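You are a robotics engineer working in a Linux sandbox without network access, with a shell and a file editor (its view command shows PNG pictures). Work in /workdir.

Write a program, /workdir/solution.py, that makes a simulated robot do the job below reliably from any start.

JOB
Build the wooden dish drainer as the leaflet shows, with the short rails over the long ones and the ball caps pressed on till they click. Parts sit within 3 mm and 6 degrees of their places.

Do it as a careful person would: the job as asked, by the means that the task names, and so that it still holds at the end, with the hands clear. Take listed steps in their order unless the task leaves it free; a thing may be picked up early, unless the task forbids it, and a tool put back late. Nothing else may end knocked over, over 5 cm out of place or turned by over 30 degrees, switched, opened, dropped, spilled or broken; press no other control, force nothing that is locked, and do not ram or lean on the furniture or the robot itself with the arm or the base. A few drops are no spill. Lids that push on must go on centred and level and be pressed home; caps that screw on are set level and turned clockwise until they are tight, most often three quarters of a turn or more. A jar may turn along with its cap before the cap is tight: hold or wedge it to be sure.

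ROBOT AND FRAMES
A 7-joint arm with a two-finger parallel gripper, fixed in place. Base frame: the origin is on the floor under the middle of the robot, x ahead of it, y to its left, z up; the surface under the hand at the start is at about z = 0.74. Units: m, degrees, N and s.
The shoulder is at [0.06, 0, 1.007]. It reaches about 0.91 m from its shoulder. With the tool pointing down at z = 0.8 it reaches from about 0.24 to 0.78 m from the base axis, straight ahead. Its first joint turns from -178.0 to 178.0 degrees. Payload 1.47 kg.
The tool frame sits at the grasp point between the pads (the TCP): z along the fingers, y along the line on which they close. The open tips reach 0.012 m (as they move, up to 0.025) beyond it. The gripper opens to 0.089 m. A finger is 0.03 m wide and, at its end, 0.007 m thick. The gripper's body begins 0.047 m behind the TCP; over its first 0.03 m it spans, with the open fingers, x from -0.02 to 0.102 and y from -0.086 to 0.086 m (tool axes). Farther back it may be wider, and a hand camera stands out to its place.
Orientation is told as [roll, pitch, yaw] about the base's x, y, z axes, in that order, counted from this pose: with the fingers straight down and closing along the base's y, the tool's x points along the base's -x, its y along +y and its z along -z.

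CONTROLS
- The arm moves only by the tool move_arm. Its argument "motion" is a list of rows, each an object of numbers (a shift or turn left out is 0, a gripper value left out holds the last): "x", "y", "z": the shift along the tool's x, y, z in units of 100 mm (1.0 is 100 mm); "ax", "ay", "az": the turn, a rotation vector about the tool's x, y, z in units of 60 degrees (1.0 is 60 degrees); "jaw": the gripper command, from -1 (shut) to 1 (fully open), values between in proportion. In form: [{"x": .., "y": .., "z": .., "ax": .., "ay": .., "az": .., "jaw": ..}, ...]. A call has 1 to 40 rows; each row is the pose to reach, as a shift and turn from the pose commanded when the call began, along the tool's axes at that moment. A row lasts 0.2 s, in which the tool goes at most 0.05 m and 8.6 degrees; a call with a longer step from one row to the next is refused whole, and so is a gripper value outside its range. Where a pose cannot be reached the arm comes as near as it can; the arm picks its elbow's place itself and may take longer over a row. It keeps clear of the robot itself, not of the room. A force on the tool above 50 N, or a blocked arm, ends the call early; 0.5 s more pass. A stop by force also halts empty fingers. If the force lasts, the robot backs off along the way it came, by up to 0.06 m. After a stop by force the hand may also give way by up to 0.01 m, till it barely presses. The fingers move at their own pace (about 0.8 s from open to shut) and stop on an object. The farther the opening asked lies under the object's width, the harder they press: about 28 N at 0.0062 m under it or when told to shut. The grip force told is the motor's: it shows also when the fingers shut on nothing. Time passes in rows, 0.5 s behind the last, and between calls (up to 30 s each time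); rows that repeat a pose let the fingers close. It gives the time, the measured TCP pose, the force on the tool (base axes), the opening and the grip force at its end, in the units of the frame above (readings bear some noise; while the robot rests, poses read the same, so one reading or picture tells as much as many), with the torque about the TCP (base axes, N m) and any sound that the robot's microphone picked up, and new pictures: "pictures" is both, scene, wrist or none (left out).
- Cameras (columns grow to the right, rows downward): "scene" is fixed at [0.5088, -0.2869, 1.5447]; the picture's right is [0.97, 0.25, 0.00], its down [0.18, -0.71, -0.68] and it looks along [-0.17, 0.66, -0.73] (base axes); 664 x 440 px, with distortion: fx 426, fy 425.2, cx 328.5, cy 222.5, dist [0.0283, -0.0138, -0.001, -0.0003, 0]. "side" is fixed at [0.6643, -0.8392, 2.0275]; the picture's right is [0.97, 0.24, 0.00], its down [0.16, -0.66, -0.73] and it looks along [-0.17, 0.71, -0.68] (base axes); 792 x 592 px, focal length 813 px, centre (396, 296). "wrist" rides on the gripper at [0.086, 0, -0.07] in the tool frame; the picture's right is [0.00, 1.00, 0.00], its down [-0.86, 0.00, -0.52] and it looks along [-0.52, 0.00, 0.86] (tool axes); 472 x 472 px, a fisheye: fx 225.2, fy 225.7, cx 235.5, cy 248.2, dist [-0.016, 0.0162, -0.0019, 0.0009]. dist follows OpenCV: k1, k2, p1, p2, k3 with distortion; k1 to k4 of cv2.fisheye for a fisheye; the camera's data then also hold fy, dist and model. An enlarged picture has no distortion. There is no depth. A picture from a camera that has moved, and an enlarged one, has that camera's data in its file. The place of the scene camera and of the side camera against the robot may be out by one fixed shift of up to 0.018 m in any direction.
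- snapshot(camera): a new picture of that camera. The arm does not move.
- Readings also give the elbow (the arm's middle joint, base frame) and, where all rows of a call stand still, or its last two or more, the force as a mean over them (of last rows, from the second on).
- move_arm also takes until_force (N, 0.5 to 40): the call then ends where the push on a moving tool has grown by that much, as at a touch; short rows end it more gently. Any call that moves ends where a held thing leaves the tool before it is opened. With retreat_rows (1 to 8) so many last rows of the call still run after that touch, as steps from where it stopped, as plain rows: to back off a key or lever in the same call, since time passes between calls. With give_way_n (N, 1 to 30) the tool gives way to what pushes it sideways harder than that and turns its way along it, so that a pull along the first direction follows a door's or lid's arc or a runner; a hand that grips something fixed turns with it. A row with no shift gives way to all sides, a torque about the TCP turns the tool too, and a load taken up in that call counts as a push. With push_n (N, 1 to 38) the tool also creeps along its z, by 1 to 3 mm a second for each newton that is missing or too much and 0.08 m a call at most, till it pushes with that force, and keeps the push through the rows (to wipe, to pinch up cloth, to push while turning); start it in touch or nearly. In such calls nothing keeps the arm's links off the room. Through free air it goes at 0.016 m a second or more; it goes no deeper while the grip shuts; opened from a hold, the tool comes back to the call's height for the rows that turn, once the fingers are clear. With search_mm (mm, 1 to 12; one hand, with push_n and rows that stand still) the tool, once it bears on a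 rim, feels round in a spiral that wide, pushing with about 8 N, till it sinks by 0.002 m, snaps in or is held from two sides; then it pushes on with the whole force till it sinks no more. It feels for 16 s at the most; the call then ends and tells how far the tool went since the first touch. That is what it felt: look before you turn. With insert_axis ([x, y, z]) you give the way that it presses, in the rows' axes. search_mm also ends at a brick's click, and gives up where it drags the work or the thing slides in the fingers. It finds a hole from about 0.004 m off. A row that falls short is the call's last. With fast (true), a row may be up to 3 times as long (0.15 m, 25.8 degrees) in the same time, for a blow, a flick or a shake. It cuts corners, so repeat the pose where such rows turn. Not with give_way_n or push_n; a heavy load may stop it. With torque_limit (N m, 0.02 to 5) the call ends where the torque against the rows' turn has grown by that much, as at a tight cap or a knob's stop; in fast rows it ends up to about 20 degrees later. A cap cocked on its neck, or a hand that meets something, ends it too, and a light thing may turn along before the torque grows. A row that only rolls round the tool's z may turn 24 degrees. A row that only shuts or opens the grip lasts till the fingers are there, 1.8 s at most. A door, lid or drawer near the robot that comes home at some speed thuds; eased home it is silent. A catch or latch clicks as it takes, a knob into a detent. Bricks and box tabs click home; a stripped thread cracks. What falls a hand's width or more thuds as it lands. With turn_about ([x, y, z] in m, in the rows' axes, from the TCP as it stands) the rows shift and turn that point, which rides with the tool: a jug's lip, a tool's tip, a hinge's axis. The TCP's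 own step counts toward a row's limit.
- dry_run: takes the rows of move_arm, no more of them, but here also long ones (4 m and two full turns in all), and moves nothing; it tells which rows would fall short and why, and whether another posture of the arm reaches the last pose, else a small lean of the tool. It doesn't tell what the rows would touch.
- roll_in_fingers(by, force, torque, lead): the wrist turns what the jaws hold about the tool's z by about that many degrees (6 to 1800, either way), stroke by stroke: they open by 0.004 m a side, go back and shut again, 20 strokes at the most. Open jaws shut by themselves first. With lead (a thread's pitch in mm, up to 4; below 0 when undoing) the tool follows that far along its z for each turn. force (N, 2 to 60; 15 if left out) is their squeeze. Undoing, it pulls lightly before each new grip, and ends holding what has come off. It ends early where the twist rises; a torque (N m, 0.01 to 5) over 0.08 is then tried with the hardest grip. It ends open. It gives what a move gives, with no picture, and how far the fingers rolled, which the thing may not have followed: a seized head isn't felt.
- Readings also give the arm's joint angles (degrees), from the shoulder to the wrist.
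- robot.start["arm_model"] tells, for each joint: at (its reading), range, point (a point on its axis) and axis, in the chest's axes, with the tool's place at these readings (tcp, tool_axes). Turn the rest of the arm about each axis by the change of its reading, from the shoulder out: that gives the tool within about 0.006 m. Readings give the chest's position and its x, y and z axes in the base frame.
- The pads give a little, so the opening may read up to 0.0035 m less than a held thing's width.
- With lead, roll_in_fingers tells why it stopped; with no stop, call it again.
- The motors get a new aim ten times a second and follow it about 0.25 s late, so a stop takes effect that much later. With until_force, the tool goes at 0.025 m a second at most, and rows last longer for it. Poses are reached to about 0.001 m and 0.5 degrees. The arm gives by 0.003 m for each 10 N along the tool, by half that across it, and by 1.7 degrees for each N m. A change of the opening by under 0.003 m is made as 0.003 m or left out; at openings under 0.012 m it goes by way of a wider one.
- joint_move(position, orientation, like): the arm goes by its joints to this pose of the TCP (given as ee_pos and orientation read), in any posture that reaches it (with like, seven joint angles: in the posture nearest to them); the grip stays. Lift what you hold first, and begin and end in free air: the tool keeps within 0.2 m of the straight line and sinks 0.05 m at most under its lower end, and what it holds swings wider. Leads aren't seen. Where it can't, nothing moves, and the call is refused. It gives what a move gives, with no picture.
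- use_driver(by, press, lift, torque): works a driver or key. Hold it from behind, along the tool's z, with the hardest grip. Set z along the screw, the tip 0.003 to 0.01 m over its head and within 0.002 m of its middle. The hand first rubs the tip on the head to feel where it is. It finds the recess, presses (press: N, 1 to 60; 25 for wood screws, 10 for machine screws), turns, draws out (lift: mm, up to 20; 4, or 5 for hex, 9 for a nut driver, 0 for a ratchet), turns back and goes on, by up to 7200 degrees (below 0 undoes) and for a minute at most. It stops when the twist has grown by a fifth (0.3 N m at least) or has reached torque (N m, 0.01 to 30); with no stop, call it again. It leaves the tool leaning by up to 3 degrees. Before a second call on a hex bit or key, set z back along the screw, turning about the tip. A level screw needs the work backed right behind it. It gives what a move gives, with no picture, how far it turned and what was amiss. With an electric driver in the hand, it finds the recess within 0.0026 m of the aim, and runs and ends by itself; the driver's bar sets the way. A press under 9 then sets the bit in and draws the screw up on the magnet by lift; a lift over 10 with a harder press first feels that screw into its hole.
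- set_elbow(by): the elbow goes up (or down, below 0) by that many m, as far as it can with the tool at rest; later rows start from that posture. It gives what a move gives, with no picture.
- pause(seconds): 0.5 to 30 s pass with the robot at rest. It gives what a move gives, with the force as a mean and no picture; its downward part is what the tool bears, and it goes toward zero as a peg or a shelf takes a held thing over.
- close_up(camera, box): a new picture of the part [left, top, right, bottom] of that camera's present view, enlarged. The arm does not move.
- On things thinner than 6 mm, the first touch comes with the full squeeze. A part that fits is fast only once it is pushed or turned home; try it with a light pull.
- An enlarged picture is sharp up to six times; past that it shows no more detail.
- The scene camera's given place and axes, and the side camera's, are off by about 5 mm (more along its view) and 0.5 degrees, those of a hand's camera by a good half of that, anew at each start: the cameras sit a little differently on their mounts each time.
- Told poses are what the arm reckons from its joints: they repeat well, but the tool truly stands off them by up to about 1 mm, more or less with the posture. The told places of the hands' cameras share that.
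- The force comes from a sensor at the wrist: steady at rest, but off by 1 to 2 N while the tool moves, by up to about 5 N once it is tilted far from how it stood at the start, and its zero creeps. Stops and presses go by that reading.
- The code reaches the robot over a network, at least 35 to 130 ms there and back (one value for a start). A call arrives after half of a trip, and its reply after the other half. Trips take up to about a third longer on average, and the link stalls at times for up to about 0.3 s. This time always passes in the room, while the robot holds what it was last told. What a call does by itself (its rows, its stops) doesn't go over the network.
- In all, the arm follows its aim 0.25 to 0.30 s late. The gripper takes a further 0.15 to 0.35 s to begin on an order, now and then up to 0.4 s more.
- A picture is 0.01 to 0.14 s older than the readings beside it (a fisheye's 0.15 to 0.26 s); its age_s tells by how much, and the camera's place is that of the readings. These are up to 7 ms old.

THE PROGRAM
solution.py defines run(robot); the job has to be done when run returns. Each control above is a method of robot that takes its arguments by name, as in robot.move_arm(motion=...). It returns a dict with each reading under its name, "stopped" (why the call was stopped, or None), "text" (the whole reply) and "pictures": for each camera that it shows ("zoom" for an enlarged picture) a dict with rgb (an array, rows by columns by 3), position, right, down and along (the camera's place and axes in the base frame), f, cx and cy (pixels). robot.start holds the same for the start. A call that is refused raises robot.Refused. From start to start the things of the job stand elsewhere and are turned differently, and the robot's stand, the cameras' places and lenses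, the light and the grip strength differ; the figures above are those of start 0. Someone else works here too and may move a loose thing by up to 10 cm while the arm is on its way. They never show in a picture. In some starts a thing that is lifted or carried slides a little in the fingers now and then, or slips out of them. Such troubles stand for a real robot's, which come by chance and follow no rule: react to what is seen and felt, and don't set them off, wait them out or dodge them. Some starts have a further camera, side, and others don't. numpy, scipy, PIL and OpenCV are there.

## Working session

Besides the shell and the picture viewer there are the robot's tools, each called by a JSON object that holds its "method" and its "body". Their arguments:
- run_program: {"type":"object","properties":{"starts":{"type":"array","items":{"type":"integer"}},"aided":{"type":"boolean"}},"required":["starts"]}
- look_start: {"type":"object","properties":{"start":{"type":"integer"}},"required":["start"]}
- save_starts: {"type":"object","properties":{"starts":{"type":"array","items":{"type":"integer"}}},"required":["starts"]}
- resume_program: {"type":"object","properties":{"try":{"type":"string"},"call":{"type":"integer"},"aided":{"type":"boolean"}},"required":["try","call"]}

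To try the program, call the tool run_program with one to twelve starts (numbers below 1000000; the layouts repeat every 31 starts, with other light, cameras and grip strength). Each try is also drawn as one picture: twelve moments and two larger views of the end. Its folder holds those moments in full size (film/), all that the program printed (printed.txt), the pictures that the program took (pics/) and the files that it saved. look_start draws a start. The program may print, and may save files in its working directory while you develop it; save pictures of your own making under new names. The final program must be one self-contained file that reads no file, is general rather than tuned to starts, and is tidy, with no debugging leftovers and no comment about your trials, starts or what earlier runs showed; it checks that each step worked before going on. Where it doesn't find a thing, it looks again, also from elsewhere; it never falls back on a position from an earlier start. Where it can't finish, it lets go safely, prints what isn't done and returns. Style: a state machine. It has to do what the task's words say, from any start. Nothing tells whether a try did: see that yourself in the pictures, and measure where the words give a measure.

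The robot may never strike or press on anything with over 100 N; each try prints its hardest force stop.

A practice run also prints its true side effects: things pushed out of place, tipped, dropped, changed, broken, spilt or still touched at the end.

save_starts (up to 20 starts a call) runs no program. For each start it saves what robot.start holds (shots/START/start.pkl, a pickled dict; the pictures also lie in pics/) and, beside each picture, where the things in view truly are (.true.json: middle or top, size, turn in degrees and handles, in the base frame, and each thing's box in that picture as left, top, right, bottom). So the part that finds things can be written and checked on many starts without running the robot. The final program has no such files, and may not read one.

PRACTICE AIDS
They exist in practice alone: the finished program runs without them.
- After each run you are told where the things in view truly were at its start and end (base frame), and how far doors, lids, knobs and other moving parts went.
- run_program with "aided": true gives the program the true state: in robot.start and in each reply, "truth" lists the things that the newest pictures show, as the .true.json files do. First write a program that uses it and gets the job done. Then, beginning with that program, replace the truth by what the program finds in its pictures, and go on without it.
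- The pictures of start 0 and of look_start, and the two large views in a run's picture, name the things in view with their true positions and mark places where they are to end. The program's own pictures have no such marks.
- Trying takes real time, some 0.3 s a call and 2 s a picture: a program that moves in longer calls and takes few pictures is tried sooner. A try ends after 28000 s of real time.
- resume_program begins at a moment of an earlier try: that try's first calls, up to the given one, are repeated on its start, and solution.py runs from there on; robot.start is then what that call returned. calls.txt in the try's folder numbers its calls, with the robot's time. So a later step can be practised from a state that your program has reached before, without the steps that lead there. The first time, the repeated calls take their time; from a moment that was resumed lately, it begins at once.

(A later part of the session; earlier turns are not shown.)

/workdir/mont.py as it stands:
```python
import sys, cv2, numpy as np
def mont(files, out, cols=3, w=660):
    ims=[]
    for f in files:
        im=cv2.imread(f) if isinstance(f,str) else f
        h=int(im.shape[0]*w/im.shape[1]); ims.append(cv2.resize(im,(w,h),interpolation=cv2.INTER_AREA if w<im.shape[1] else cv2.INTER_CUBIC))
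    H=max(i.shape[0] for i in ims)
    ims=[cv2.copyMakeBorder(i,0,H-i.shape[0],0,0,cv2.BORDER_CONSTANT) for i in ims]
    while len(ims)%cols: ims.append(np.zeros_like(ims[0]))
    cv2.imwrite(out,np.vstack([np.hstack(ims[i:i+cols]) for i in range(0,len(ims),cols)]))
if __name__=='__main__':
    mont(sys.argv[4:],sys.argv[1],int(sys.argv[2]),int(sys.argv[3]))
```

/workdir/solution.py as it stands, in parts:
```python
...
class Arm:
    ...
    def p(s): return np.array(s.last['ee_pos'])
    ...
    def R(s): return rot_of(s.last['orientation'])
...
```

View /workdir/v/m1.png

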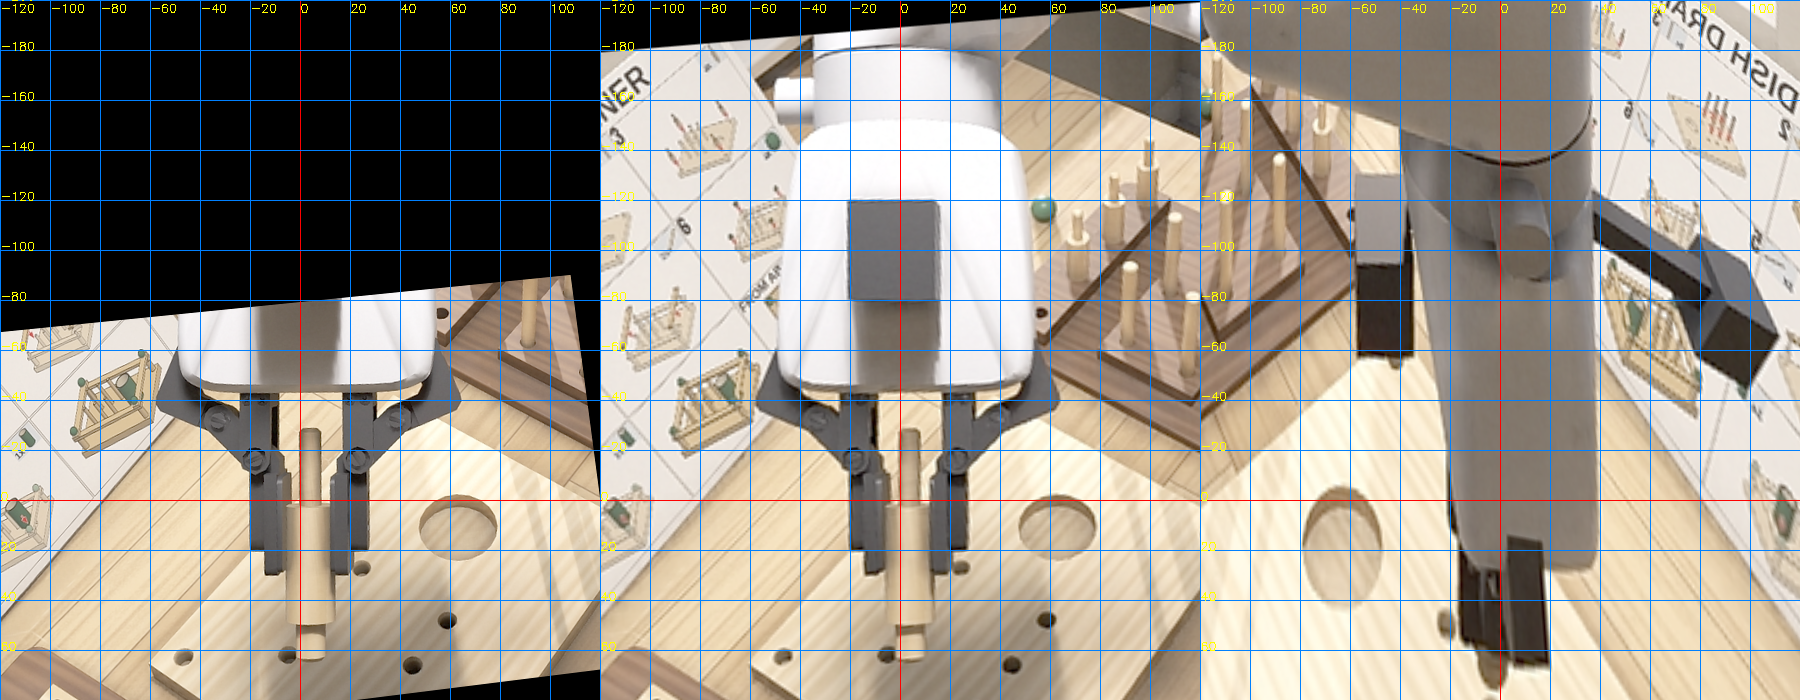

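```bash
cd /workdir
cat > dev/s0_head.py <<'E'
"""Builds the wooden dish drainer: pegs, posts, long rails, short rails, ball caps, cutlery pot."""
import cv2
import numpy as np
from scipy import ndimage
from scipy.optimize import least_squares
from scipy.spatial.transform import Rotation

X, Y, Z = np.eye(3)
E
cat > dev/s1_geom.py <<'E'


# ---------------------------------------------------------------- geometry

def unit(v):
    return v / (np.linalg.norm(v, axis=-1, keepdims=True) + 1e-12)


def wrap(degrees):
    return (degrees + 180.0) % 360.0 - 180.0


def turn(axis, degrees):
    """Rotation matrix (or stack of them) about a unit axis."""
    return Rotation.from_rotvec(np.multiply.outer(degrees, axis), degrees=True).as_matrix()


def bearing(v):
    return np.degrees(np.arctan2(v[..., 1], v[..., 0]))


def level(degrees):
    """Horizontal unit vector with that bearing."""
    a = np.radians(degrees)
    return np.stack([np.cos(a), np.sin(a), np.zeros_like(a)], -1)


def angle_between(a, b):
    return np.degrees(np.arccos(np.clip(np.sum(unit(a) * unit(b), -1), -1, 1)))


def at_height(p, z):
    return np.array([p[0], p[1], z])


def tool_axes(heading, lean=0.0):
    """Tool pointing down, its x along `heading`, the fingers leaning that way by `lean` degrees."""
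    return turn(Z, heading) @ np.diag([1.0, -1.0, -1.0]) @ turn(Y, lean)


class Pose:
    """A rigid placement; `a @ b` chains two, `a(points)` maps points."""

    def __init__(self, p=(0, 0, 0), R=None):
        self.p = np.array(p, float)
        self.R = np.eye(3) if R is None else np.array(R, float)

    @staticmethod
    def flat(x, y, z, yaw):
        return Pose((x, y, z), turn(Z, yaw))

    def __call__(self, points):
        return np.asarray(points) @ self.R.T + self.p

    def __matmul__(self, other):
        return Pose(self(other.p), self.R @ other.R)

    def inverse(self):
        return Pose(-self.R.T @ self.p, self.R.T)

    def shifted(self, by):
        return Pose(self.p + by, self.R)

    def nudged(self, step):
        """Moved along its own axes by step[:3] (mm) and turned about them by step[3:] (degrees)."""
        return self @ Pose(step[:3] / 1000, Rotation.from_rotvec(step[3:], degrees=True).as_matrix())

    def gap_to(self, other):
        """Distance and angle to another pose."""
        angle = Rotation.from_matrix(self.R.T @ other.R).magnitude()
        return np.linalg.norm(self.p - other.p), np.degrees(angle)

    @property
    def yaw(self):
        return bearing(self.R[:, 0])
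E
cat > dev/s2_view.py <<'E'


# ---------------------------------------------------------------- pictures

class View:
    """A picture with its camera. `fix` corrects the camera's told place (see Pose.nudged)."""

    def __init__(self, picture, fix):
        self.rgb = picture["rgb"]
        self.height, self.width = self.rgb.shape[:2]
        axes = np.array([picture[k] for k in ("right", "down", "along")]).T
        self.told = Pose(picture["position"], Rotation.from_matrix(axes).as_matrix())
        self.pose = self.told.nudged(fix)
        self.focal = np.array([picture["f"], picture.get("fy", picture["f"])])
        self.centre = np.array([picture["cx"], picture["cy"]])
        self.model = picture.get("model")
        self.dist = picture.get("dist")
        self.log = np.log(self.rgb.astype(np.float32) + 12)
        self.screens = []

    @property
    def eye(self):
        return self.pose.p

    def project(self, points):
        q = (np.asarray(points) - self.eye) @ self.pose.R
        xy, depth = q[..., :2], q[..., 2:]
        if self.model == "fisheye":
            radius = np.linalg.norm(xy, axis=-1, keepdims=True) + 1e-12
            theta = np.minimum(np.arctan2(radius, depth), 1.7)
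            xy = xy / radius * theta * np.polyval([*self.dist[::-1], 1], theta ** 2)
        else:
            xy = np.clip(xy / np.maximum(depth, 1e-6), -20, 20)
            if self.model:
                k1, k2, p1, p2, k3 = self.dist
                r2 = np.minimum(np.sum(xy ** 2, -1, keepdims=True), 1.5)
                slant = np.array([p2, p1])
                xy = xy * (np.polyval([k3, k2, k1, 1], r2) + 2 * (xy @ slant)[..., None]) + r2 * slant
        return xy * self.focal + self.centre

    def rays(self, pixels):
        """Unit rays (base frame) through pixels."""
        xy = (np.asarray(pixels, float) - self.centre) / self.focal
        if self.model == "fisheye":
            radius = np.linalg.norm(xy, axis=-1, keepdims=True) + 1e-12
            theta = radius
            for _ in range(5):
                theta = radius / np.polyval([*self.dist[::-1], 1], theta ** 2)
            q = np.concatenate([xy / radius * np.sin(theta), np.cos(theta)], -1)
        else:
            if self.model:
                xy = cv2.undistortPoints(xy.reshape(-1, 1, 2), np.eye(3), np.array(self.dist)).reshape(xy.shape)
            q = np.concatenate([xy, np.ones_like(xy[..., :1])], -1)
        return unit(q) @ self.pose.R.T

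    def on_plane(self, pixels, z):
        rays = self.rays(pixels)
        return self.eye + rays * (z - self.eye[2]) / np.minimum(rays[..., 2:], -1e-6)

    def inside(self, pixels):
        ok = np.all((pixels >= 1) & (pixels <= [self.width - 2, self.height - 2]), -1)
        if self.model == "fisheye":
            ok &= np.linalg.norm((pixels - self.centre) / self.focal, axis=-1) < 1.08
        return ok

    def sample(self, points, image=None):
        """Values of the picture (log colours unless told otherwise) at points; NaN outside it."""
        image = self.log if image is None else image
        pixels = self.project(points)
        rows = pixels.reshape(-1, pixels.shape[-2], 2).astype(np.float32)
        values = np.concatenate([cv2.remap(image, rows[i:i + 30000], None, cv2.INTER_LINEAR)
                                 for i in range(0, len(rows), 30000)])
        values = values.reshape(pixels.shape[:-1] + image.shape[2:])
        values[~self.inside(pixels)] = np.nan
        return values

    def pixel_size(self, point):
        """Width in metres that one pixel covers at a point."""
        d = np.asarray(point) - self.eye
        slant = 1.0 if self.model == "fisheye" else np.maximum(unit(d) @ self.pose.R[:, 2], 0.2) ** 1.5
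        return np.linalg.norm(d, axis=-1) * slant / self.focal[0]
E
cat > dev/e2.py <<'E'
import pickle
def rot_of(o): return Rotation.from_euler('xyz',o,degrees=True).as_matrix()@np.diag([-1.,1,-1])
def euler_of(R): return Rotation.from_matrix(R@np.diag([-1.,1,-1])).as_euler('xyz',degrees=True)
def run(robot):
    log=[]
    def jm(p,h,tilt=0):
        az=bearing(np.array(p)-[.06,0,0])
        r=robot.joint_move(position=[float(v) for v in p],orientation=[float(v) for v in euler_of(tool_axes(h,tilt))],like=[az,0,0,105,0,75,wrap(az-h)])
        r=robot.move_arm(motion=[{}],pictures='both')
        print(p,r['ee_pos'],r['joint angles'])
        log.append(r)
    b=np.array([t for t in robot.start['truth'] if 'board' in t['name']][0]['centre'])
    az=bearing(b-[.06,0,0])
    log.append(robot.start)
    for d in (-42,0,40):
        jm(level(az+d)*(.45 if d else .42)+[.06,0,1.1],az+d,20)
    pickle.dump(log,open('log.pkl','wb'))
E
cat dev/s0_head.py dev/s1_geom.py dev/s2_view.py dev/e2.py > solution.py
```

```text
(no output)
```

{"method": "run_program", "body": {"starts": [31,32,33,34,35,36,37,38,39,40,41,42], "aided": true}}

```text
start 31: the program ran to its end; ended at 12 s after 6 calls; force stops 0; side effects: none; picture: runs/006_start31/film.png
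truly, at the start (base frame, m): drilled drainer board middle [0.341, 0.489, 0.752], turned -40.0 degrees; plate peg middle [0.463, 0.258, 0.807], turned -45.0 degrees; plate peg middle [0.513, 0.208, 0.807], turned -45.0 degrees; plate peg middle [0.562, 0.159, 0.807], turned -45.0 degrees; plate peg middle [0.506, 0.3, 0.807], turned -45.0 degrees; plate peg middle [0.555, 0.251, 0.807], turned -45.0 degrees; plate peg middle [0.605, 0.201, 0.807], turned -45.0 degrees; corner post middle [0.55, 0.369, 0.8], turned -45.0 degrees; corner post middle [0.591, 0.328, 0.8], turned -45.0 degrees; corner post middle [0.632, 0.287, 0.8], turned -45.0 degrees; corner post middle [0.673, 0.246, 0.8], turned -45.0 degrees; long rail middle [-0.01, 0.739, 0.767], turned 59.0 degrees; short rail middle [0.038, 0.71, 0.767], turned 59.0 degrees; long rail middle [0.086, 0.681, 0.767], turned 59.0 degrees; short rail middle [0.134, 0.652, 0.767], turned 59.0 degrees; cutlery pot middle [0.482, 0.121, 0.807], turned 156.0 degrees
truly, at the end (base frame, m): drilled drainer board middle [0.341, 0.489, 0.752], turned -40.0 degrees; plate peg middle [0.463, 0.258, 0.807], turned -45.0 degrees; plate peg middle [0.513, 0.208, 0.807], turned -45.0 degrees; plate peg middle [0.562, 0.159, 0.807], turned -45.0 degrees; plate peg middle [0.506, 0.3, 0.807], turned -45.0 degrees; plate peg middle [0.555, 0.251, 0.807], turned -45.0 degrees; plate peg middle [0.605, 0.201, 0.807], turned -45.0 degrees; corner post middle [0.55, 0.369, 0.8], turned -45.0 degrees; corner post middle [0.591, 0.328, 0.8], turned -45.0 degrees; corner post middle [0.632, 0.287, 0.8], turned -45.0 degrees; corner post middle [0.673, 0.246, 0.8], turned -45.0 degrees; long rail middle [-0.01, 0.739, 0.767],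 turned 59.0 degrees; short rail middle [0.038, 0.71, 0.767], turned 59.0 degrees; long rail middle [0.086, 0.681, 0.767], turned 59.0 degrees; short rail middle [0.134, 0.652, 0.767], turned 59.0 degrees; cutlery pot middle [0.482, 0.121, 0.807], turned 156.0 degrees
[0.48769178 0.13992764 1.1       ] [0.4875, 0.1402, 1.1002] [15.7, -21.0, 2.0, 122.6, 1.1, 58.6, -0.9]
[0.26925992 0.36415695 1.1       ] [0.2691, 0.3644, 1.1] [61.1, -27.0, -0.7, 127.5, -0.5, 59.6, 0.5]
[-0.01904269  0.44300367  1.1       ] [-0.0194, 0.4431, 1.1003] [96.8, -21.3, 2.8, 122.9, 1.4, 58.2, -1.0]

start 32: the program ran to its end; ended at 11 s after 6 calls; force stops 0; side effects: none; picture: runs/006_start32/film.png
truly, at the start (base frame, m): drilled drainer board middle [0.413, 0.015, 0.752], turned -90.0 degrees; plate peg middle [0.41, -0.245, 0.807], turned -90.0 degrees; plate peg middle [0.41, -0.315, 0.807], turned -90.0 degrees; plate peg middle [0.41, -0.385, 0.807], turned -90.0 degrees; plate peg middle [0.47, -0.245, 0.807], turned -90.0 degrees; plate peg middle [0.47, -0.315, 0.807], turned -90.0 degrees; plate peg middle [0.47, -0.385, 0.807], turned -90.0 degrees; corner post middle [0.55, -0.228, 0.8], turned -90.0 degrees; corner post middle [0.55, -0.286, 0.8], turned -90.0 degrees; corner post middle [0.55, -0.344, 0.8], turned -90.0 degrees; corner post middle [0.55, -0.402, 0.8], turned -90.0 degrees; long rail middle [0.448, 0.392, 0.767], turned 3.0 degrees; short rail middle [0.451, 0.336, 0.767], turned 3.0 degrees; long rail middle [0.454, 0.28, 0.767], turned 3.0 degrees; short rail middle [0.456, 0.224, 0.767], turned 3.0 degrees; cutlery pot middle [0.315, -0.346, 0.807], turned -175.0 degrees
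truly, at the end (base frame, m): drilled drainer board middle [0.413, 0.015, 0.752], turned -90.0 degrees; plate peg middle [0.41, -0.245, 0.807], turned -90.0 degrees; plate peg middle [0.41, -0.315, 0.807], turned -90.0 degrees; plate peg middle [0.41, -0.385, 0.807], turned -90.0 degrees; plate peg middle [0.47, -0.245, 0.807], turned -90.0 degrees; plate peg middle [0.47, -0.315, 0.807], turned -90.0 degrees; plate peg middle [0.47, -0.385, 0.807], turned -90.0 degrees; corner post middle [0.55, -0.228, 0.8], turned -90.0 degrees; corner post middle [0.55, -0.286, 0.8], turned -90.0 degrees; corner post middle [0.55, -0.344, 0.8], turned -90.0 degrees; corner post middle [0.55, -0.402, 0.8], turned -90.0 degrees; long rail middle [0.448, 0.392, 0.767], turned 3.0 degrees; short rail middle [0.451, 0.336, 0.767], turned 3.0 degrees; long rail middle [0.454, 0.28, 0.767], turned 3.0 degrees; short rail middle [0.456, 0.224, 0.767], turned 3.0 degrees; cutlery pot middle [0.315, -0.346, 0.807], turned -175.0 degrees
[ 0.40689712 -0.28663983  1.1       ] [0.4068, -0.2864, 1.1004] [-38.2, -21.3, -1.1, 122.8, -0.7, 58.4, 0.6]
[0.47962133 0.01783093 1.1       ] [0.4793, 0.0176, 1.1] [2.2, -27.1, 0.1, 127.5, 0.2, 59.6, 0.0]
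[0.39212902 0.30362858 1.1       ] [0.392, 0.3041, 1.1005] [40.9, -21.2, 1.5, 122.8, 0.4, 58.3, -0.2]

start 33: the program ran to its end; ended at 11 s after 6 calls; force stops 0; side effects: none; picture: runs/006_start33/film.png
truly, at the start (base frame, m): drilled drainer board middle [0.526, 0.03, 0.752], turned -93.0 degrees; plate peg middle [0.46, -0.195, 0.807], turned -90.0 degrees; plate peg middle [0.46, -0.265, 0.807], turned -90.0 degrees; plate peg middle [0.46, -0.335, 0.807], turned -90.0 degrees; plate peg middle [0.52, -0.195, 0.807], turned -90.0 degrees; plate peg middle [0.52, -0.265, 0.807], turned -90.0 degrees; plate peg middle [0.52, -0.335, 0.807], turned -90.0 degrees; corner post middle [0.6, -0.178, 0.8], turned -90.0 degrees; corner post middle [0.6, -0.236, 0.8], turned -90.0 degrees; corner post middle [0.6, -0.294, 0.8], turned -90.0 degrees; corner post middle [0.6, -0.352, 0.8], turned -90.0 degrees; long rail middle [0.467, 0.478, 0.767], turned 4.0 degrees; short rail middle [0.472, 0.422, 0.767], turned 4.0 degrees; long rail middle [0.476, 0.367, 0.767], turned 4.0 degrees; short rail middle [0.481, 0.311, 0.767], turned 4.0 degrees; cutlery pot middle [0.369, -0.3, 0.807], turned 162.0 degrees
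truly, at the end (base frame, m): drilled drainer board middle [0.526, 0.03, 0.752], turned -93.0 degrees; plate peg middle [0.46, -0.195, 0.807], turned -90.0 degrees; plate peg middle [0.46, -0.265, 0.807], turned -90.0 degrees; plate peg middle [0.46, -0.335, 0.807], turned -90.0 degrees; plate peg middle [0.52, -0.195, 0.807], turned -90.0 degrees; plate peg middle [0.52, -0.265, 0.807], turned -90.0 degrees; plate peg middle [0.52, -0.335, 0.807], turned -90.0 degrees; corner post middle [0.6, -0.178, 0.8], turned -90.0 degrees; corner post middle [0.6, -0.236, 0.8], turned -90.0 degrees; corner post middle [0.6, -0.294, 0.8], turned -90.0 degrees; corner post middle [0.6, -0.352, 0.8], turned -90.0 degrees; long rail middle [0.467, 0.478, 0.767], turned 4.0 degrees; short rail middle [0.472, 0.422, 0.767], turned 4.0 degrees; long rail middle [0.476, 0.367, 0.767], turned 4.0 degrees; short rail middle [0.481, 0.311, 0.767], turned 4.0 degrees; cutlery pot middle [0.369, -0.3, 0.807], turned 162.0 degrees
[ 0.41306897 -0.27900234  1.1       ] [0.4128, -0.2789, 1.1] [-38.7, -21.2, 0.3, 122.8, 0.2, 58.4, -0.2]
[0.47913235 0.02698277 1.1       ] [0.4794, 0.0272, 1.0997] [3.4, -27.2, 0.2, 127.7, 0.2, 59.3, -0.3]
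[0.38542481 0.3108033  1.1       ] [0.3855, 0.3108, 1.1] [42.1, -21.3, 1.4, 122.9, 0.6, 58.3, -0.4]

start 34: the program ran to its end; ended at 9 s after 6 calls; force stops 0; side effects: none; picture: runs/006_start34/film.png
truly, at the start (base frame, m): drilled drainer board middle [0.47, 0.407, 0.752], turned -35.0 degrees; plate peg middle [0.605, 0.187, 0.807], turned -45.0 degrees; plate peg middle [0.654, 0.138, 0.807], turned -45.0 degrees; plate peg middle [0.704, 0.088, 0.807], turned -45.0 degrees; plate peg middle [0.647, 0.23, 0.807], turned -45.0 degrees; plate peg middle [0.697, 0.18, 0.807], turned -45.0 degrees; plate peg middle [0.746, 0.131, 0.807], turned -45.0 degrees; corner post middle [0.692, 0.298, 0.8], turned -45.0 degrees; corner post middle [0.733, 0.257, 0.8], turned -45.0 degrees; corner post middle [0.774, 0.216, 0.8], turned -45.0 degrees; corner post middle [0.815, 0.175, 0.8], turned -45.0 degrees; long rail middle [0.148, 0.663, 0.767], turned 39.0 degrees; short rail middle [0.184, 0.62, 0.767], turned 39.0 degrees; long rail middle [0.219, 0.576, 0.767], turned 39.0 degrees; short rail middle [0.254, 0.532, 0.767], turned 39.0 degrees; cutlery pot middle [0.633, 0.032, 0.807], turned -45.0 degrees
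truly, at the end (base frame, m): drilled drainer board middle [0.47, 0.407, 0.752], turned -35.0 degrees; plate peg middle [0.605, 0.187, 0.807], turned -45.0 degrees; plate peg middle [0.654, 0.138, 0.807], turned -45.0 degrees; plate peg middle [0.704, 0.088, 0.807], turned -45.0 degrees; plate peg middle [0.647, 0.23, 0.807], turned -45.0 degrees; plate peg middle [0.697, 0.18, 0.807], turned -45.0 degrees; plate peg middle [0.746, 0.131, 0.807], turned -45.0 degrees; corner post middle [0.692, 0.298, 0.8], turned -45.0 degrees; corner post middle [0.733, 0.257, 0.8], turned -45.0 degrees; corner post middle [0.774, 0.216, 0.8], turned -45.0 degrees; corner post middle [0.815, 0.175, 0.8], turned -45.0 degrees; long rail middle [0.148, 0.663, 0.767], turned 39.0 degrees; short rail middle [0.184, 0.62, 0.767], turned 39.0 degrees; long rail middle [0.219, 0.576, 0.767], turned 39.0 degrees; short rail middle [0.254, 0.532, 0.767], turned 39.0 degrees; cutlery pot middle [0.633, 0.032, 0.807], turned -45.0 degrees
[0.50946674 0.02190091 1.1       ] [0.5092, 0.0218, 1.1005] [4.9, -21.1, -1.6, 122.6, -1.2, 58.6, 1.0]
[0.35807336 0.29589233 1.1       ] [0.3577, 0.2958, 1.0997] [43.6, -27.0, 0.9, 127.4, 0.6, 59.8, -0.6]
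[0.10086591 0.44814058 1.1       ] [0.1011, 0.4484, 1.1] [82.0, -21.2, 2.3, 122.8, 1.2, 58.4, -0.9]

start 35: the program ran to its end; ended at 13 s after 6 calls; force stops 0; side effects: none; picture: runs/006_start35/film.png
truly, at the start (base frame, m): drilled drainer board middle [0.437, 0.092, 0.752], turned -86.0 degrees; plate peg middle [0.41, -0.145, 0.807], turned -90.0 degrees; plate peg middle [0.41, -0.215, 0.807], turned -90.0 degrees; plate peg middle [0.41, -0.285, 0.807], turned -90.0 degrees; plate peg middle [0.47, -0.145, 0.807], turned -90.0 degrees; plate peg middle [0.47, -0.215, 0.807], turned -90.0 degrees; plate peg middle [0.47, -0.285, 0.807], turned -90.0 degrees; corner post middle [0.55, -0.128, 0.8], turned -90.0 degrees; corner post middle [0.55, -0.186, 0.8], turned -90.0 degrees; corner post middle [0.55, -0.244, 0.8], turned -90.0 degrees; corner post middle [0.55, -0.302, 0.8], turned -90.0 degrees; long rail middle [0.434, 0.522, 0.767], turned -9.0 degrees; short rail middle [0.426, 0.466, 0.767], turned -9.0 degrees; long rail middle [0.417, 0.411, 0.767], turned -9.0 degrees; short rail middle [0.408, 0.356, 0.767], turned -9.0 degrees; cutlery pot middle [0.343, -0.219, 0.807], turned -54.0 degrees
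truly, at the end (base frame, m): drilled drainer board middle [0.437, 0.092, 0.752], turned -86.0 degrees; plate peg middle [0.41, -0.145, 0.807], turned -90.0 degrees; plate peg middle [0.41, -0.215, 0.807], turned -90.0 degrees; plate peg middle [0.41, -0.285, 0.807], turned -90.0 degrees; plate peg middle [0.47, -0.145, 0.807], turned -90.0 degrees; plate peg middle [0.47, -0.215, 0.807], turned -90.0 degrees; plate peg middle [0.47, -0.285, 0.807], turned -90.0 degrees; corner post middle [0.55, -0.128, 0.8], turned -90.0 degrees; corner post middle [0.55, -0.186, 0.8], turned -90.0 degrees; corner post middle [0.55, -0.244, 0.8], turned -90.0 degrees; corner post middle [0.55, -0.302, 0.8], turned -90.0 degrees; long rail middle [0.434, 0.522, 0.767], turned -9.0 degrees; short rail middle [0.426, 0.466, 0.767], turned -9.0 degrees; long rail middle [0.417, 0.411, 0.767], turned -9.0 degrees; short rail middle [0.408, 0.356, 0.767], turned -9.0 degrees; cutlery pot middle [0.343, -0.219, 0.807], turned -54.0 degrees
[ 0.45626677 -0.21324316  1.1       ] [0.4562, -0.2136, 1.0998] [-26.9, -21.3, -1.1, 123.0, -0.7, 58.1, 0.7]
[0.46802639 0.09957143 1.1       ] [0.4681, 0.1001, 1.1002] [13.3, -27.2, 0.3, 127.6, 0.3, 59.4, -0.1]
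[0.32631757 0.36273262 1.1       ] [0.3269, 0.3626, 1.0997] [54.5, -21.1, -0.7, 122.7, -0.2, 58.4, -0.1]

start 36: the program ran to its end; ended at 10 s after 6 calls; force stops 0; side effects: none; picture: runs/006_start36/film.png
truly, at the start (base frame, m): drilled drainer board middle [0.423, 0.454, 0.752], turned -48.0 degrees; plate peg middle [0.569, 0.223, 0.807], turned -45.0 degrees; plate peg middle [0.619, 0.173, 0.807], turned -45.0 degrees; plate peg middle [0.668, 0.124, 0.807], turned -45.0 degrees; plate peg middle [0.612, 0.265, 0.807], turned -45.0 degrees; plate peg middle [0.661, 0.216, 0.807], turned -45.0 degrees; plate peg middle [0.711, 0.166, 0.807], turned -45.0 degrees; corner post middle [0.656, 0.334, 0.8], turned -45.0 degrees; corner post middle [0.697, 0.293, 0.8], turned -45.0 degrees; corner post middle [0.738, 0.252, 0.8], turned -45.0 degrees; corner post middle [0.779, 0.211, 0.8], turned -45.0 degrees; long rail middle [0.125, 0.752, 0.767], turned 43.0 degrees; short rail middle [0.163, 0.712, 0.767], turned 43.0 degrees; long rail middle [0.201, 0.671, 0.767], turned 43.0 degrees; short rail middle [0.24, 0.63, 0.767], turned 43.0 degrees; cutlery pot middle [0.584, 0.085, 0.807], turned 114.0 degrees
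truly, at the end (base frame, m): drilled drainer board middle [0.423, 0.454, 0.752], turned -48.0 degrees; plate peg middle [0.569, 0.223, 0.807], turned -45.0 degrees; plate peg middle [0.619, 0.173, 0.807], turned -45.0 degrees; plate peg middle [0.668, 0.124, 0.807], turned -45.0 degrees; plate peg middle [0.612, 0.265, 0.807], turned -45.0 degrees; plate peg middle [0.661, 0.216, 0.807], turned -45.0 degrees; plate peg middle [0.711, 0.166, 0.807], turned -45.0 degrees; corner post middle [0.656, 0.334, 0.8], turned -45.0 degrees; corner post middle [0.697, 0.293, 0.8], turned -45.0 degrees; corner post middle [0.738, 0.252, 0.8], turned -45.0 degrees; corner post middle [0.779, 0.211, 0.8], turned -45.0 degrees; long rail middle [0.125, 0.752, 0.767], turned 43.0 degrees; short rail middle [0.163, 0.712, 0.767], turned 43.0 degrees; long rail middle [0.201, 0.671, 0.767], turned 43.0 degrees; short rail middle [0.24, 0.63, 0.767], turned 43.0 degrees; cutlery pot middle [0.584, 0.085, 0.807], turned 114.0 degrees
[0.50401431 0.07315251 1.1       ] [0.5043, 0.073, 1.0996] [9.6, -21.0, -0.3, 122.6, 0.0, 58.6, -0.2]
[0.3222838  0.32803538 1.1       ] [0.3217, 0.3282, 1.1] [49.7, -27.1, 1.4, 127.5, 0.9, 59.6, -0.6]
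[0.04935425 0.44987406 1.1       ] [0.0495, 0.4501, 1.1002] [88.3, -21.2, 2.5, 122.8, 1.4, 58.4, -1.1]

start 37: the program ran to its end; ended at 11 s after 6 calls; force stops 0; side effects: none; picture: runs/006_start37/film.png
truly, at the start (base frame, m): drilled drainer board middle [0.421, 0.444, 0.752], turned -43.0 degrees; plate peg middle [0.569, 0.223, 0.807], turned -45.0 degrees; plate peg middle [0.619, 0.173, 0.807], turned -45.0 degrees; plate peg middle [0.668, 0.124, 0.807], turned -45.0 degrees; plate peg middle [0.612, 0.265, 0.807], turned -45.0 degrees; plate peg middle [0.661, 0.216, 0.807], turned -45.0 degrees; plate peg middle [0.711, 0.166, 0.807], turned -45.0 degrees; corner post middle [0.656, 0.334, 0.8], turned -45.0 degrees; corner post middle [0.697, 0.293, 0.8], turned -45.0 degrees; corner post middle [0.738, 0.252, 0.8], turned -45.0 degrees; corner post middle [0.779, 0.211, 0.8], turned -45.0 degrees; long rail middle [0.122, 0.734, 0.767], turned 36.0 degrees; short rail middle [0.155, 0.689, 0.767], turned 36.0 degrees; long rail middle [0.188, 0.644, 0.767], turned 36.0 degrees; short rail middle [0.221, 0.598, 0.767], turned 36.0 degrees; cutlery pot middle [0.578, 0.08, 0.807], turned -171.0 degrees
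truly, at the end (base frame, m): drilled drainer board middle [0.421, 0.444, 0.752], turned -43.0 degrees; plate peg middle [0.569, 0.223, 0.807], turned -45.0 degrees; plate peg middle [0.619, 0.173, 0.807], turned -45.0 degrees; plate peg middle [0.668, 0.124, 0.807], turned -45.0 degrees; plate peg middle [0.612, 0.265, 0.807], turned -45.0 degrees; plate peg middle [0.661, 0.216, 0.807], turned -45.0 degrees; plate peg middle [0.711, 0.166, 0.807], turned -45.0 degrees; corner post middle [0.656, 0.334, 0.8], turned -45.0 degrees; corner post middle [0.697, 0.293, 0.8], turned -45.0 degrees; corner post middle [0.738, 0.252, 0.8], turned -45.0 degrees; corner post middle [0.779, 0.211, 0.8], turned -45.0 degrees; long rail middle [0.122, 0.734, 0.767], turned 36.0 degrees; short rail middle [0.155, 0.689, 0.767], turned 36.0 degrees; long rail middle [0.188, 0.644, 0.767], turned 36.0 degrees; short rail middle [0.221, 0.598, 0.767], turned 36.0 degrees; cutlery pot middle [0.578, 0.08, 0.807], turned -171.0 degrees
[0.50459807 0.06951658 1.1       ] [0.5046, 0.0696, 1.0997] [10.4, -21.1, -1.3, 122.8, -0.4, 58.4, 0.4]
[0.32495941 0.32587806 1.1       ] [0.3248, 0.3261, 1.1001] [49.4, -27.2, 1.2, 127.7, 0.9, 59.3, -0.5]
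[0.05303604 0.44994611 1.1       ] [0.0531, 0.4503, 1.0999] [87.9, -21.1, 2.5, 122.7, 1.2, 58.4, -1.1]

start 38: the program ran to its end; ended at 13 s after 6 calls; force stops 0; side effects: none; picture: runs/006_start38/film.png
truly, at the start (base frame, m): drilled drainer board middle [0.474, 0.413, 0.752], turned -49.0 degrees; plate peg middle [0.605, 0.187, 0.807], turned -45.0 degrees; plate peg middle [0.654, 0.138, 0.807], turned -45.0 degrees; plate peg middle [0.704, 0.088, 0.807], turned -45.0 degrees; plate peg middle [0.647, 0.23, 0.807], turned -45.0 degrees; plate peg middle [0.697, 0.18, 0.807], turned -45.0 degrees; plate peg middle [0.746, 0.131, 0.807], turned -45.0 degrees; corner post middle [0.692, 0.298, 0.8], turned -45.0 degrees; corner post middle [0.733, 0.257, 0.8], turned -45.0 degrees; corner post middle [0.774, 0.216, 0.8], turned -45.0 degrees; corner post middle [0.815, 0.175, 0.8], turned -45.0 degrees; long rail middle [0.17, 0.682, 0.767], turned 41.0 degrees; short rail middle [0.206, 0.64, 0.767], turned 41.0 degrees; long rail middle [0.243, 0.597, 0.767], turned 41.0 degrees; short rail middle [0.28, 0.555, 0.767], turned 41.0 degrees; cutlery pot middle [0.633, 0.032, 0.807], turned -45.0 degrees
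truly, at the end (base frame, m): drilled drainer board middle [0.474, 0.413, 0.752], turned -49.0 degrees; plate peg middle [0.605, 0.187, 0.807], turned -45.0 degrees; plate peg middle [0.654, 0.138, 0.807], turned -45.0 degrees; plate peg middle [0.704, 0.088, 0.807], turned -45.0 degrees; plate peg middle [0.647, 0.23, 0.807], turned -45.0 degrees; plate peg middle [0.697, 0.18, 0.807], turned -45.0 degrees; plate peg middle [0.746, 0.131, 0.807], turned -45.0 degrees; corner post middle [0.692, 0.298, 0.8], turned -45.0 degrees; corner post middle [0.733, 0.257, 0.8], turned -45.0 degrees; corner post middle [0.774, 0.216, 0.8], turned -45.0 degrees; corner post middle [0.815, 0.175, 0.8], turned -45.0 degrees; long rail middle [0.17, 0.682, 0.767], turned 41.0 degrees; short rail middle [0.206, 0.64, 0.767], turned 41.0 degrees; long rail middle [0.243, 0.597, 0.767], turned 41.0 degrees; short rail middle [0.28, 0.555, 0.767], turned 41.0 degrees; cutlery pot middle [0.633, 0.032, 0.807], turned -45.0 degrees
[0.50941144 0.02300777 1.1       ] [0.5092, 0.0231, 1.1] [3.7, -21.1, -0.6, 122.8, -0.4, 58.4, 0.2]
[0.35734374 0.29662552 1.1       ] [0.3574, 0.2972, 1.1005] [43.7, -27.2, 1.1, 127.6, 0.7, 59.4, -0.5]
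[0.09976212 0.44823986 1.1       ] [0.0995, 0.4482, 1.1002] [82.5, -21.2, 2.1, 122.8, 0.9, 58.4, -0.5]

start 39: the program ran to its end; ended at 12 s after 6 calls; force stops 0; side effects: none; picture: runs/006_start39/film.png
truly, at the start (base frame, m): drilled drainer board middle [0.38, 0.507, 0.752], turned -38.0 degrees; plate peg middle [0.499, 0.293, 0.807], turned -45.0 degrees; plate peg middle [0.548, 0.244, 0.807], turned -45.0 degrees; plate peg middle [0.598, 0.194, 0.807], turned -45.0 degrees; plate peg middle [0.541, 0.336, 0.807], turned -45.0 degrees; plate peg middle [0.59, 0.286, 0.807], turned -45.0 degrees; plate peg middle [0.64, 0.237, 0.807], turned -45.0 degrees; corner post middle [0.586, 0.404, 0.8], turned -45.0 degrees; corner post middle [0.627, 0.363, 0.8], turned -45.0 degrees; corner post middle [0.668, 0.322, 0.8], turned -45.0 degrees; corner post middle [0.709, 0.281, 0.8], turned -45.0 degrees; long rail middle [0.041, 0.748, 0.767], turned 46.0 degrees; short rail middle [0.081, 0.709, 0.767], turned 46.0 degrees; long rail middle [0.121, 0.669, 0.767], turned 46.0 degrees; short rail middle [0.161, 0.63, 0.767], turned 46.0 degrees; cutlery pot middle [0.543, 0.164, 0.807], turned -77.0 degrees
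truly, at the end (base frame, m): drilled drainer board middle [0.38, 0.507, 0.752], turned -38.0 degrees; plate peg middle [0.499, 0.293, 0.807], turned -45.0 degrees; plate peg middle [0.548, 0.244, 0.807], turned -45.0 degrees; plate peg middle [0.598, 0.194, 0.807], turned -45.0 degrees; plate peg middle [0.541, 0.336, 0.807], turned -45.0 degrees; plate peg middle [0.59, 0.286, 0.807], turned -45.0 degrees; plate peg middle [0.64, 0.237, 0.807], turned -45.0 degrees; corner post middle [0.586, 0.404, 0.8], turned -45.0 degrees; corner post middle [0.627, 0.363, 0.8], turned -45.0 degrees; corner post middle [0.668, 0.322, 0.8], turned -45.0 degrees; corner post middle [0.709, 0.281, 0.8], turned -45.0 degrees; long rail middle [0.041, 0.748, 0.767], turned 46.0 degrees; short rail middle [0.081, 0.709, 0.767], turned 46.0 degrees; long rail middle [0.121, 0.669, 0.767], turned 46.0 degrees; short rail middle [0.161, 0.63, 0.767], turned 46.0 degrees; cutlery pot middle [0.543, 0.164, 0.807], turned -77.0 degrees
[0.49312326 0.12208294 1.1       ] [0.4927, 0.1222, 1.1002] [15.5, -21.3, 0.1, 123.0, 0.2, 58.3, -0.3]
[0.28417162 0.35517191 1.1       ] [0.284, 0.355, 1.1002] [58.3, -27.1, -0.5, 127.4, -0.2, 59.8, 0.2]
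[-6.15727868e-04  4.45898793e-01  1.10000000e+00] [-0.001, 0.4459, 1.1002] [96.9, -21.2, 0.8, 122.8, 0.0, 58.3, 0.2]

start 40: the program ran to its end; ended at 13 s after 6 calls; force stops 0; side effects: none; picture: runs/006_start40/film.png
truly, at the start (base frame, m): drilled drainer board middle [0.32, 0.48, 0.752], turned -51.0 degrees; plate peg middle [0.499, 0.293, 0.807], turned -45.0 degrees; plate peg middle [0.548, 0.244, 0.807], turned -45.0 degrees; plate peg middle [0.598, 0.194, 0.807], turned -45.0 degrees; plate peg middle [0.541, 0.336, 0.807], turned -45.0 degrees; plate peg middle [0.59, 0.286, 0.807], turned -45.0 degrees; plate peg middle [0.64, 0.237, 0.807], turned -45.0 degrees; corner post middle [0.586, 0.404, 0.8], turned -45.0 degrees; corner post middle [0.627, 0.363, 0.8], turned -45.0 degrees; corner post middle [0.668, 0.322, 0.8], turned -45.0 degrees; corner post middle [0.709, 0.281, 0.8], turned -45.0 degrees; long rail middle [0.051, 0.762, 0.767], turned 42.0 degrees; short rail middle [0.088, 0.721, 0.767], turned 42.0 degrees; long rail middle [0.125, 0.679, 0.767], turned 42.0 degrees; short rail middle [0.162, 0.637, 0.767], turned 42.0 degrees; cutlery pot middle [0.528, 0.181, 0.807], turned 105.0 degrees
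truly, at the end (base frame, m): drilled drainer board middle [0.32, 0.48, 0.752], turned -51.0 degrees; plate peg middle [0.499, 0.293, 0.807], turned -45.0 degrees; plate peg middle [0.548, 0.244, 0.807], turned -45.0 degrees; plate peg middle [0.598, 0.194, 0.807], turned -45.0 degrees; plate peg middle [0.541, 0.336, 0.807], turned -45.0 degrees; plate peg middle [0.59, 0.286, 0.807], turned -45.0 degrees; plate peg middle [0.64, 0.237, 0.807], turned -45.0 degrees; corner post middle [0.586, 0.404, 0.8], turned -45.0 degrees; corner post middle [0.627, 0.363, 0.8], turned -45.0 degrees; corner post middle [0.668, 0.322, 0.8], turned -45.0 degrees; corner post middle [0.709, 0.281, 0.8], turned -45.0 degrees; long rail middle [0.051, 0.762, 0.767], turned 42.0 degrees; short rail middle [0.088, 0.721, 0.767], turned 42.0 degrees; long rail middle [0.125, 0.679, 0.767], turned 42.0 degrees; short rail middle [0.162, 0.637, 0.767], turned 42.0 degrees; cutlery pot middle [0.528, 0.181, 0.807], turned 105.0 degrees
[0.48403884 0.15063554 1.1       ] [0.484, 0.1506, 1.0997] [21.0, -21.1, -1.2, 122.7, -0.7, 58.5, 0.5]
[0.26003892 0.36930263 1.1       ] [0.26, 0.3698, 1.1006] [62.5, -27.0, -0.8, 127.4, -0.4, 59.7, 0.4]
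[-0.03015476  0.44087653  1.1       ] [-0.0305, 0.4414, 1.1005] [98.2, -21.2, 2.8, 122.8, 1.5, 58.3, -1.2]

start 41: the program ran to its end; ended at 11 s after 6 calls; force stops 0; side effects: none; picture: runs/006_start41/film.png
truly, at the start (base frame, m): drilled drainer board middle [0.531, 0.138, 0.752], turned -98.0 degrees; plate peg middle [0.46, -0.095, 0.807], turned -90.0 degrees; plate peg middle [0.46, -0.165, 0.807], turned -90.0 degrees; plate peg middle [0.46, -0.235, 0.807], turned -90.0 degrees; plate peg middle [0.52, -0.095, 0.807], turned -90.0 degrees; plate peg middle [0.52, -0.165, 0.807], turned -90.0 degrees; plate peg middle [0.52, -0.235, 0.807], turned -90.0 degrees; corner post middle [0.6, -0.078, 0.8], turned -90.0 degrees; corner post middle [0.6, -0.136, 0.8], turned -90.0 degrees; corner post middle [0.6, -0.194, 0.8], turned -90.0 degrees; corner post middle [0.6, -0.252, 0.8], turned -90.0 degrees; long rail middle [0.505, 0.591, 0.767], turned -11.0 degrees; short rail middle [0.494, 0.536, 0.767], turned -11.0 degrees; long rail middle [0.484, 0.481, 0.767], turned -11.0 degrees; short rail middle [0.473, 0.426, 0.767], turned -11.0 degrees; cutlery pot middle [0.37, -0.225, 0.807], turned -90.0 degrees
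truly, at the end (base frame, m): drilled drainer board middle [0.531, 0.138, 0.752], turned -98.0 degrees; plate peg middle [0.46, -0.095, 0.807], turned -90.0 degrees; plate peg middle [0.46, -0.165, 0.807], turned -90.0 degrees; plate peg middle [0.46, -0.235, 0.807], turned -90.0 degrees; plate peg middle [0.52, -0.095, 0.807], turned -90.0 degrees; plate peg middle [0.52, -0.165, 0.807], turned -90.0 degrees; plate peg middle [0.52, -0.235, 0.807], turned -90.0 degrees; corner post middle [0.6, -0.078, 0.8], turned -90.0 degrees; corner post middle [0.6, -0.136, 0.8], turned -90.0 degrees; corner post middle [0.6, -0.194, 0.8], turned -90.0 degrees; corner post middle [0.6, -0.252, 0.8], turned -90.0 degrees; long rail middle [0.505, 0.591, 0.767], turned -11.0 degrees; short rail middle [0.494, 0.536, 0.767], turned -11.0 degrees; long rail middle [0.484, 0.481, 0.767], turned -11.0 degrees; short rail middle [0.473, 0.426, 0.767], turned -11.0 degrees; cutlery pot middle [0.37, -0.225, 0.807], turned -90.0 degrees
[ 0.46558763 -0.19493249  1.1       ] [0.4659, -0.1952, 1.1001] [-25.9, -21.1, 0.1, 122.7, 0.2, 58.4, -0.3]
[0.46305593 0.11809282 1.1       ] [0.4633, 0.1183, 1.0999] [15.8, -27.1, 0.4, 127.5, 0.3, 59.6, -0.2]
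[0.30948231 0.37451112 1.1       ] [0.3094, 0.3746, 1.1] [55.7, -21.3, 0.5, 123.0, 0.4, 58.2, -0.4]

start 42: the program ran to its end; ended at 11 s after 6 calls; force stops 0; side effects: none; picture: runs/006_start42/film.png
truly, at the start (base frame, m): drilled drainer board middle [0.51, -0.05, 0.752], turned -90.0 degrees; plate peg middle [0.46, -0.295, 0.807], turned -90.0 degrees; plate peg middle [0.46, -0.365, 0.807], turned -90.0 degrees; plate peg middle [0.46, -0.435, 0.807], turned -90.0 degrees; plate peg middle [0.52, -0.295, 0.807], turned -90.0 degrees; plate peg middle [0.52, -0.365, 0.807], turned -90.0 degrees; plate peg middle [0.52, -0.435, 0.807], turned -90.0 degrees; corner post middle [0.6, -0.278, 0.8], turned -90.0 degrees; corner post middle [0.6, -0.336, 0.8], turned -90.0 degrees; corner post middle [0.6, -0.394, 0.8], turned -90.0 degrees; corner post middle [0.6, -0.452, 0.8], turned -90.0 degrees; long rail middle [0.488, 0.346, 0.767], turned -1.0 degrees; short rail middle [0.487, 0.29, 0.767], turned -1.0 degrees; long rail middle [0.486, 0.234, 0.767], turned -1.0 degrees; short rail middle [0.485, 0.178, 0.767], turned -1.0 degrees; cutlery pot middle [0.359, -0.393, 0.807], turned 150.0 degrees
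truly, at the end (base frame, m): drilled drainer board middle [0.51, -0.05, 0.752], turned -90.0 degrees; plate peg middle [0.46, -0.295, 0.807], turned -90.0 degrees; plate peg middle [0.46, -0.365, 0.807], turned -90.0 degrees; plate peg middle [0.46, -0.435, 0.807], turned -90.0 degrees; plate peg middle [0.52, -0.295, 0.807], turned -90.0 degrees; plate peg middle [0.52, -0.365, 0.807], turned -90.0 degrees; plate peg middle [0.52, -0.435, 0.807], turned -90.0 degrees; corner post middle [0.6, -0.278, 0.8], turned -90.0 degrees; corner post middle [0.6, -0.336, 0.8], turned -90.0 degrees; corner post middle [0.6, -0.394, 0.8], turned -90.0 degrees; corner post middle [0.6, -0.452, 0.8], turned -90.0 degrees; long rail middle [0.488, 0.346, 0.767], turned -1.0 degrees; short rail middle [0.487, 0.29, 0.767], turned -1.0 degrees; long rail middle [0.486, 0.234, 0.767], turned -1.0 degrees; short rail middle [0.485, 0.178, 0.767], turned -1.0 degrees; cutlery pot middle [0.359, -0.393, 0.807], turned 150.0 degrees
[ 0.3591179  -0.33619709  1.1       ] [0.3589, -0.3358, 1.0998] [-46.6, -21.2, -1.4, 122.9, -0.8, 58.4, 0.5]
[ 0.47743117 -0.04638124  1.1       ] [0.4772, -0.0462, 1.0999] [-6.2, -27.1, -0.1, 127.5, 0.1, 59.7, 0.1]
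[0.43455441 0.24941731 1.1       ] [0.4346, 0.2493, 1.1002] [34.1, -21.2, -0.4, 122.8, -0.2, 58.4, 0.3]
```

```bash
cd /workdir
python3 - <<'E'
import pickle,cv2,numpy as np
from mont import mont
ims=[]
for s in range(31,43):
    L=pickle.load(open(f'runs/006_start{s}/log.pkl','rb'))
    ims.append(L[1]['pictures']['wrist']['rgb'][:400,:,::-1])
mont(ims,'v/m1.png',4,472)
E
```

```text
(no output)
```

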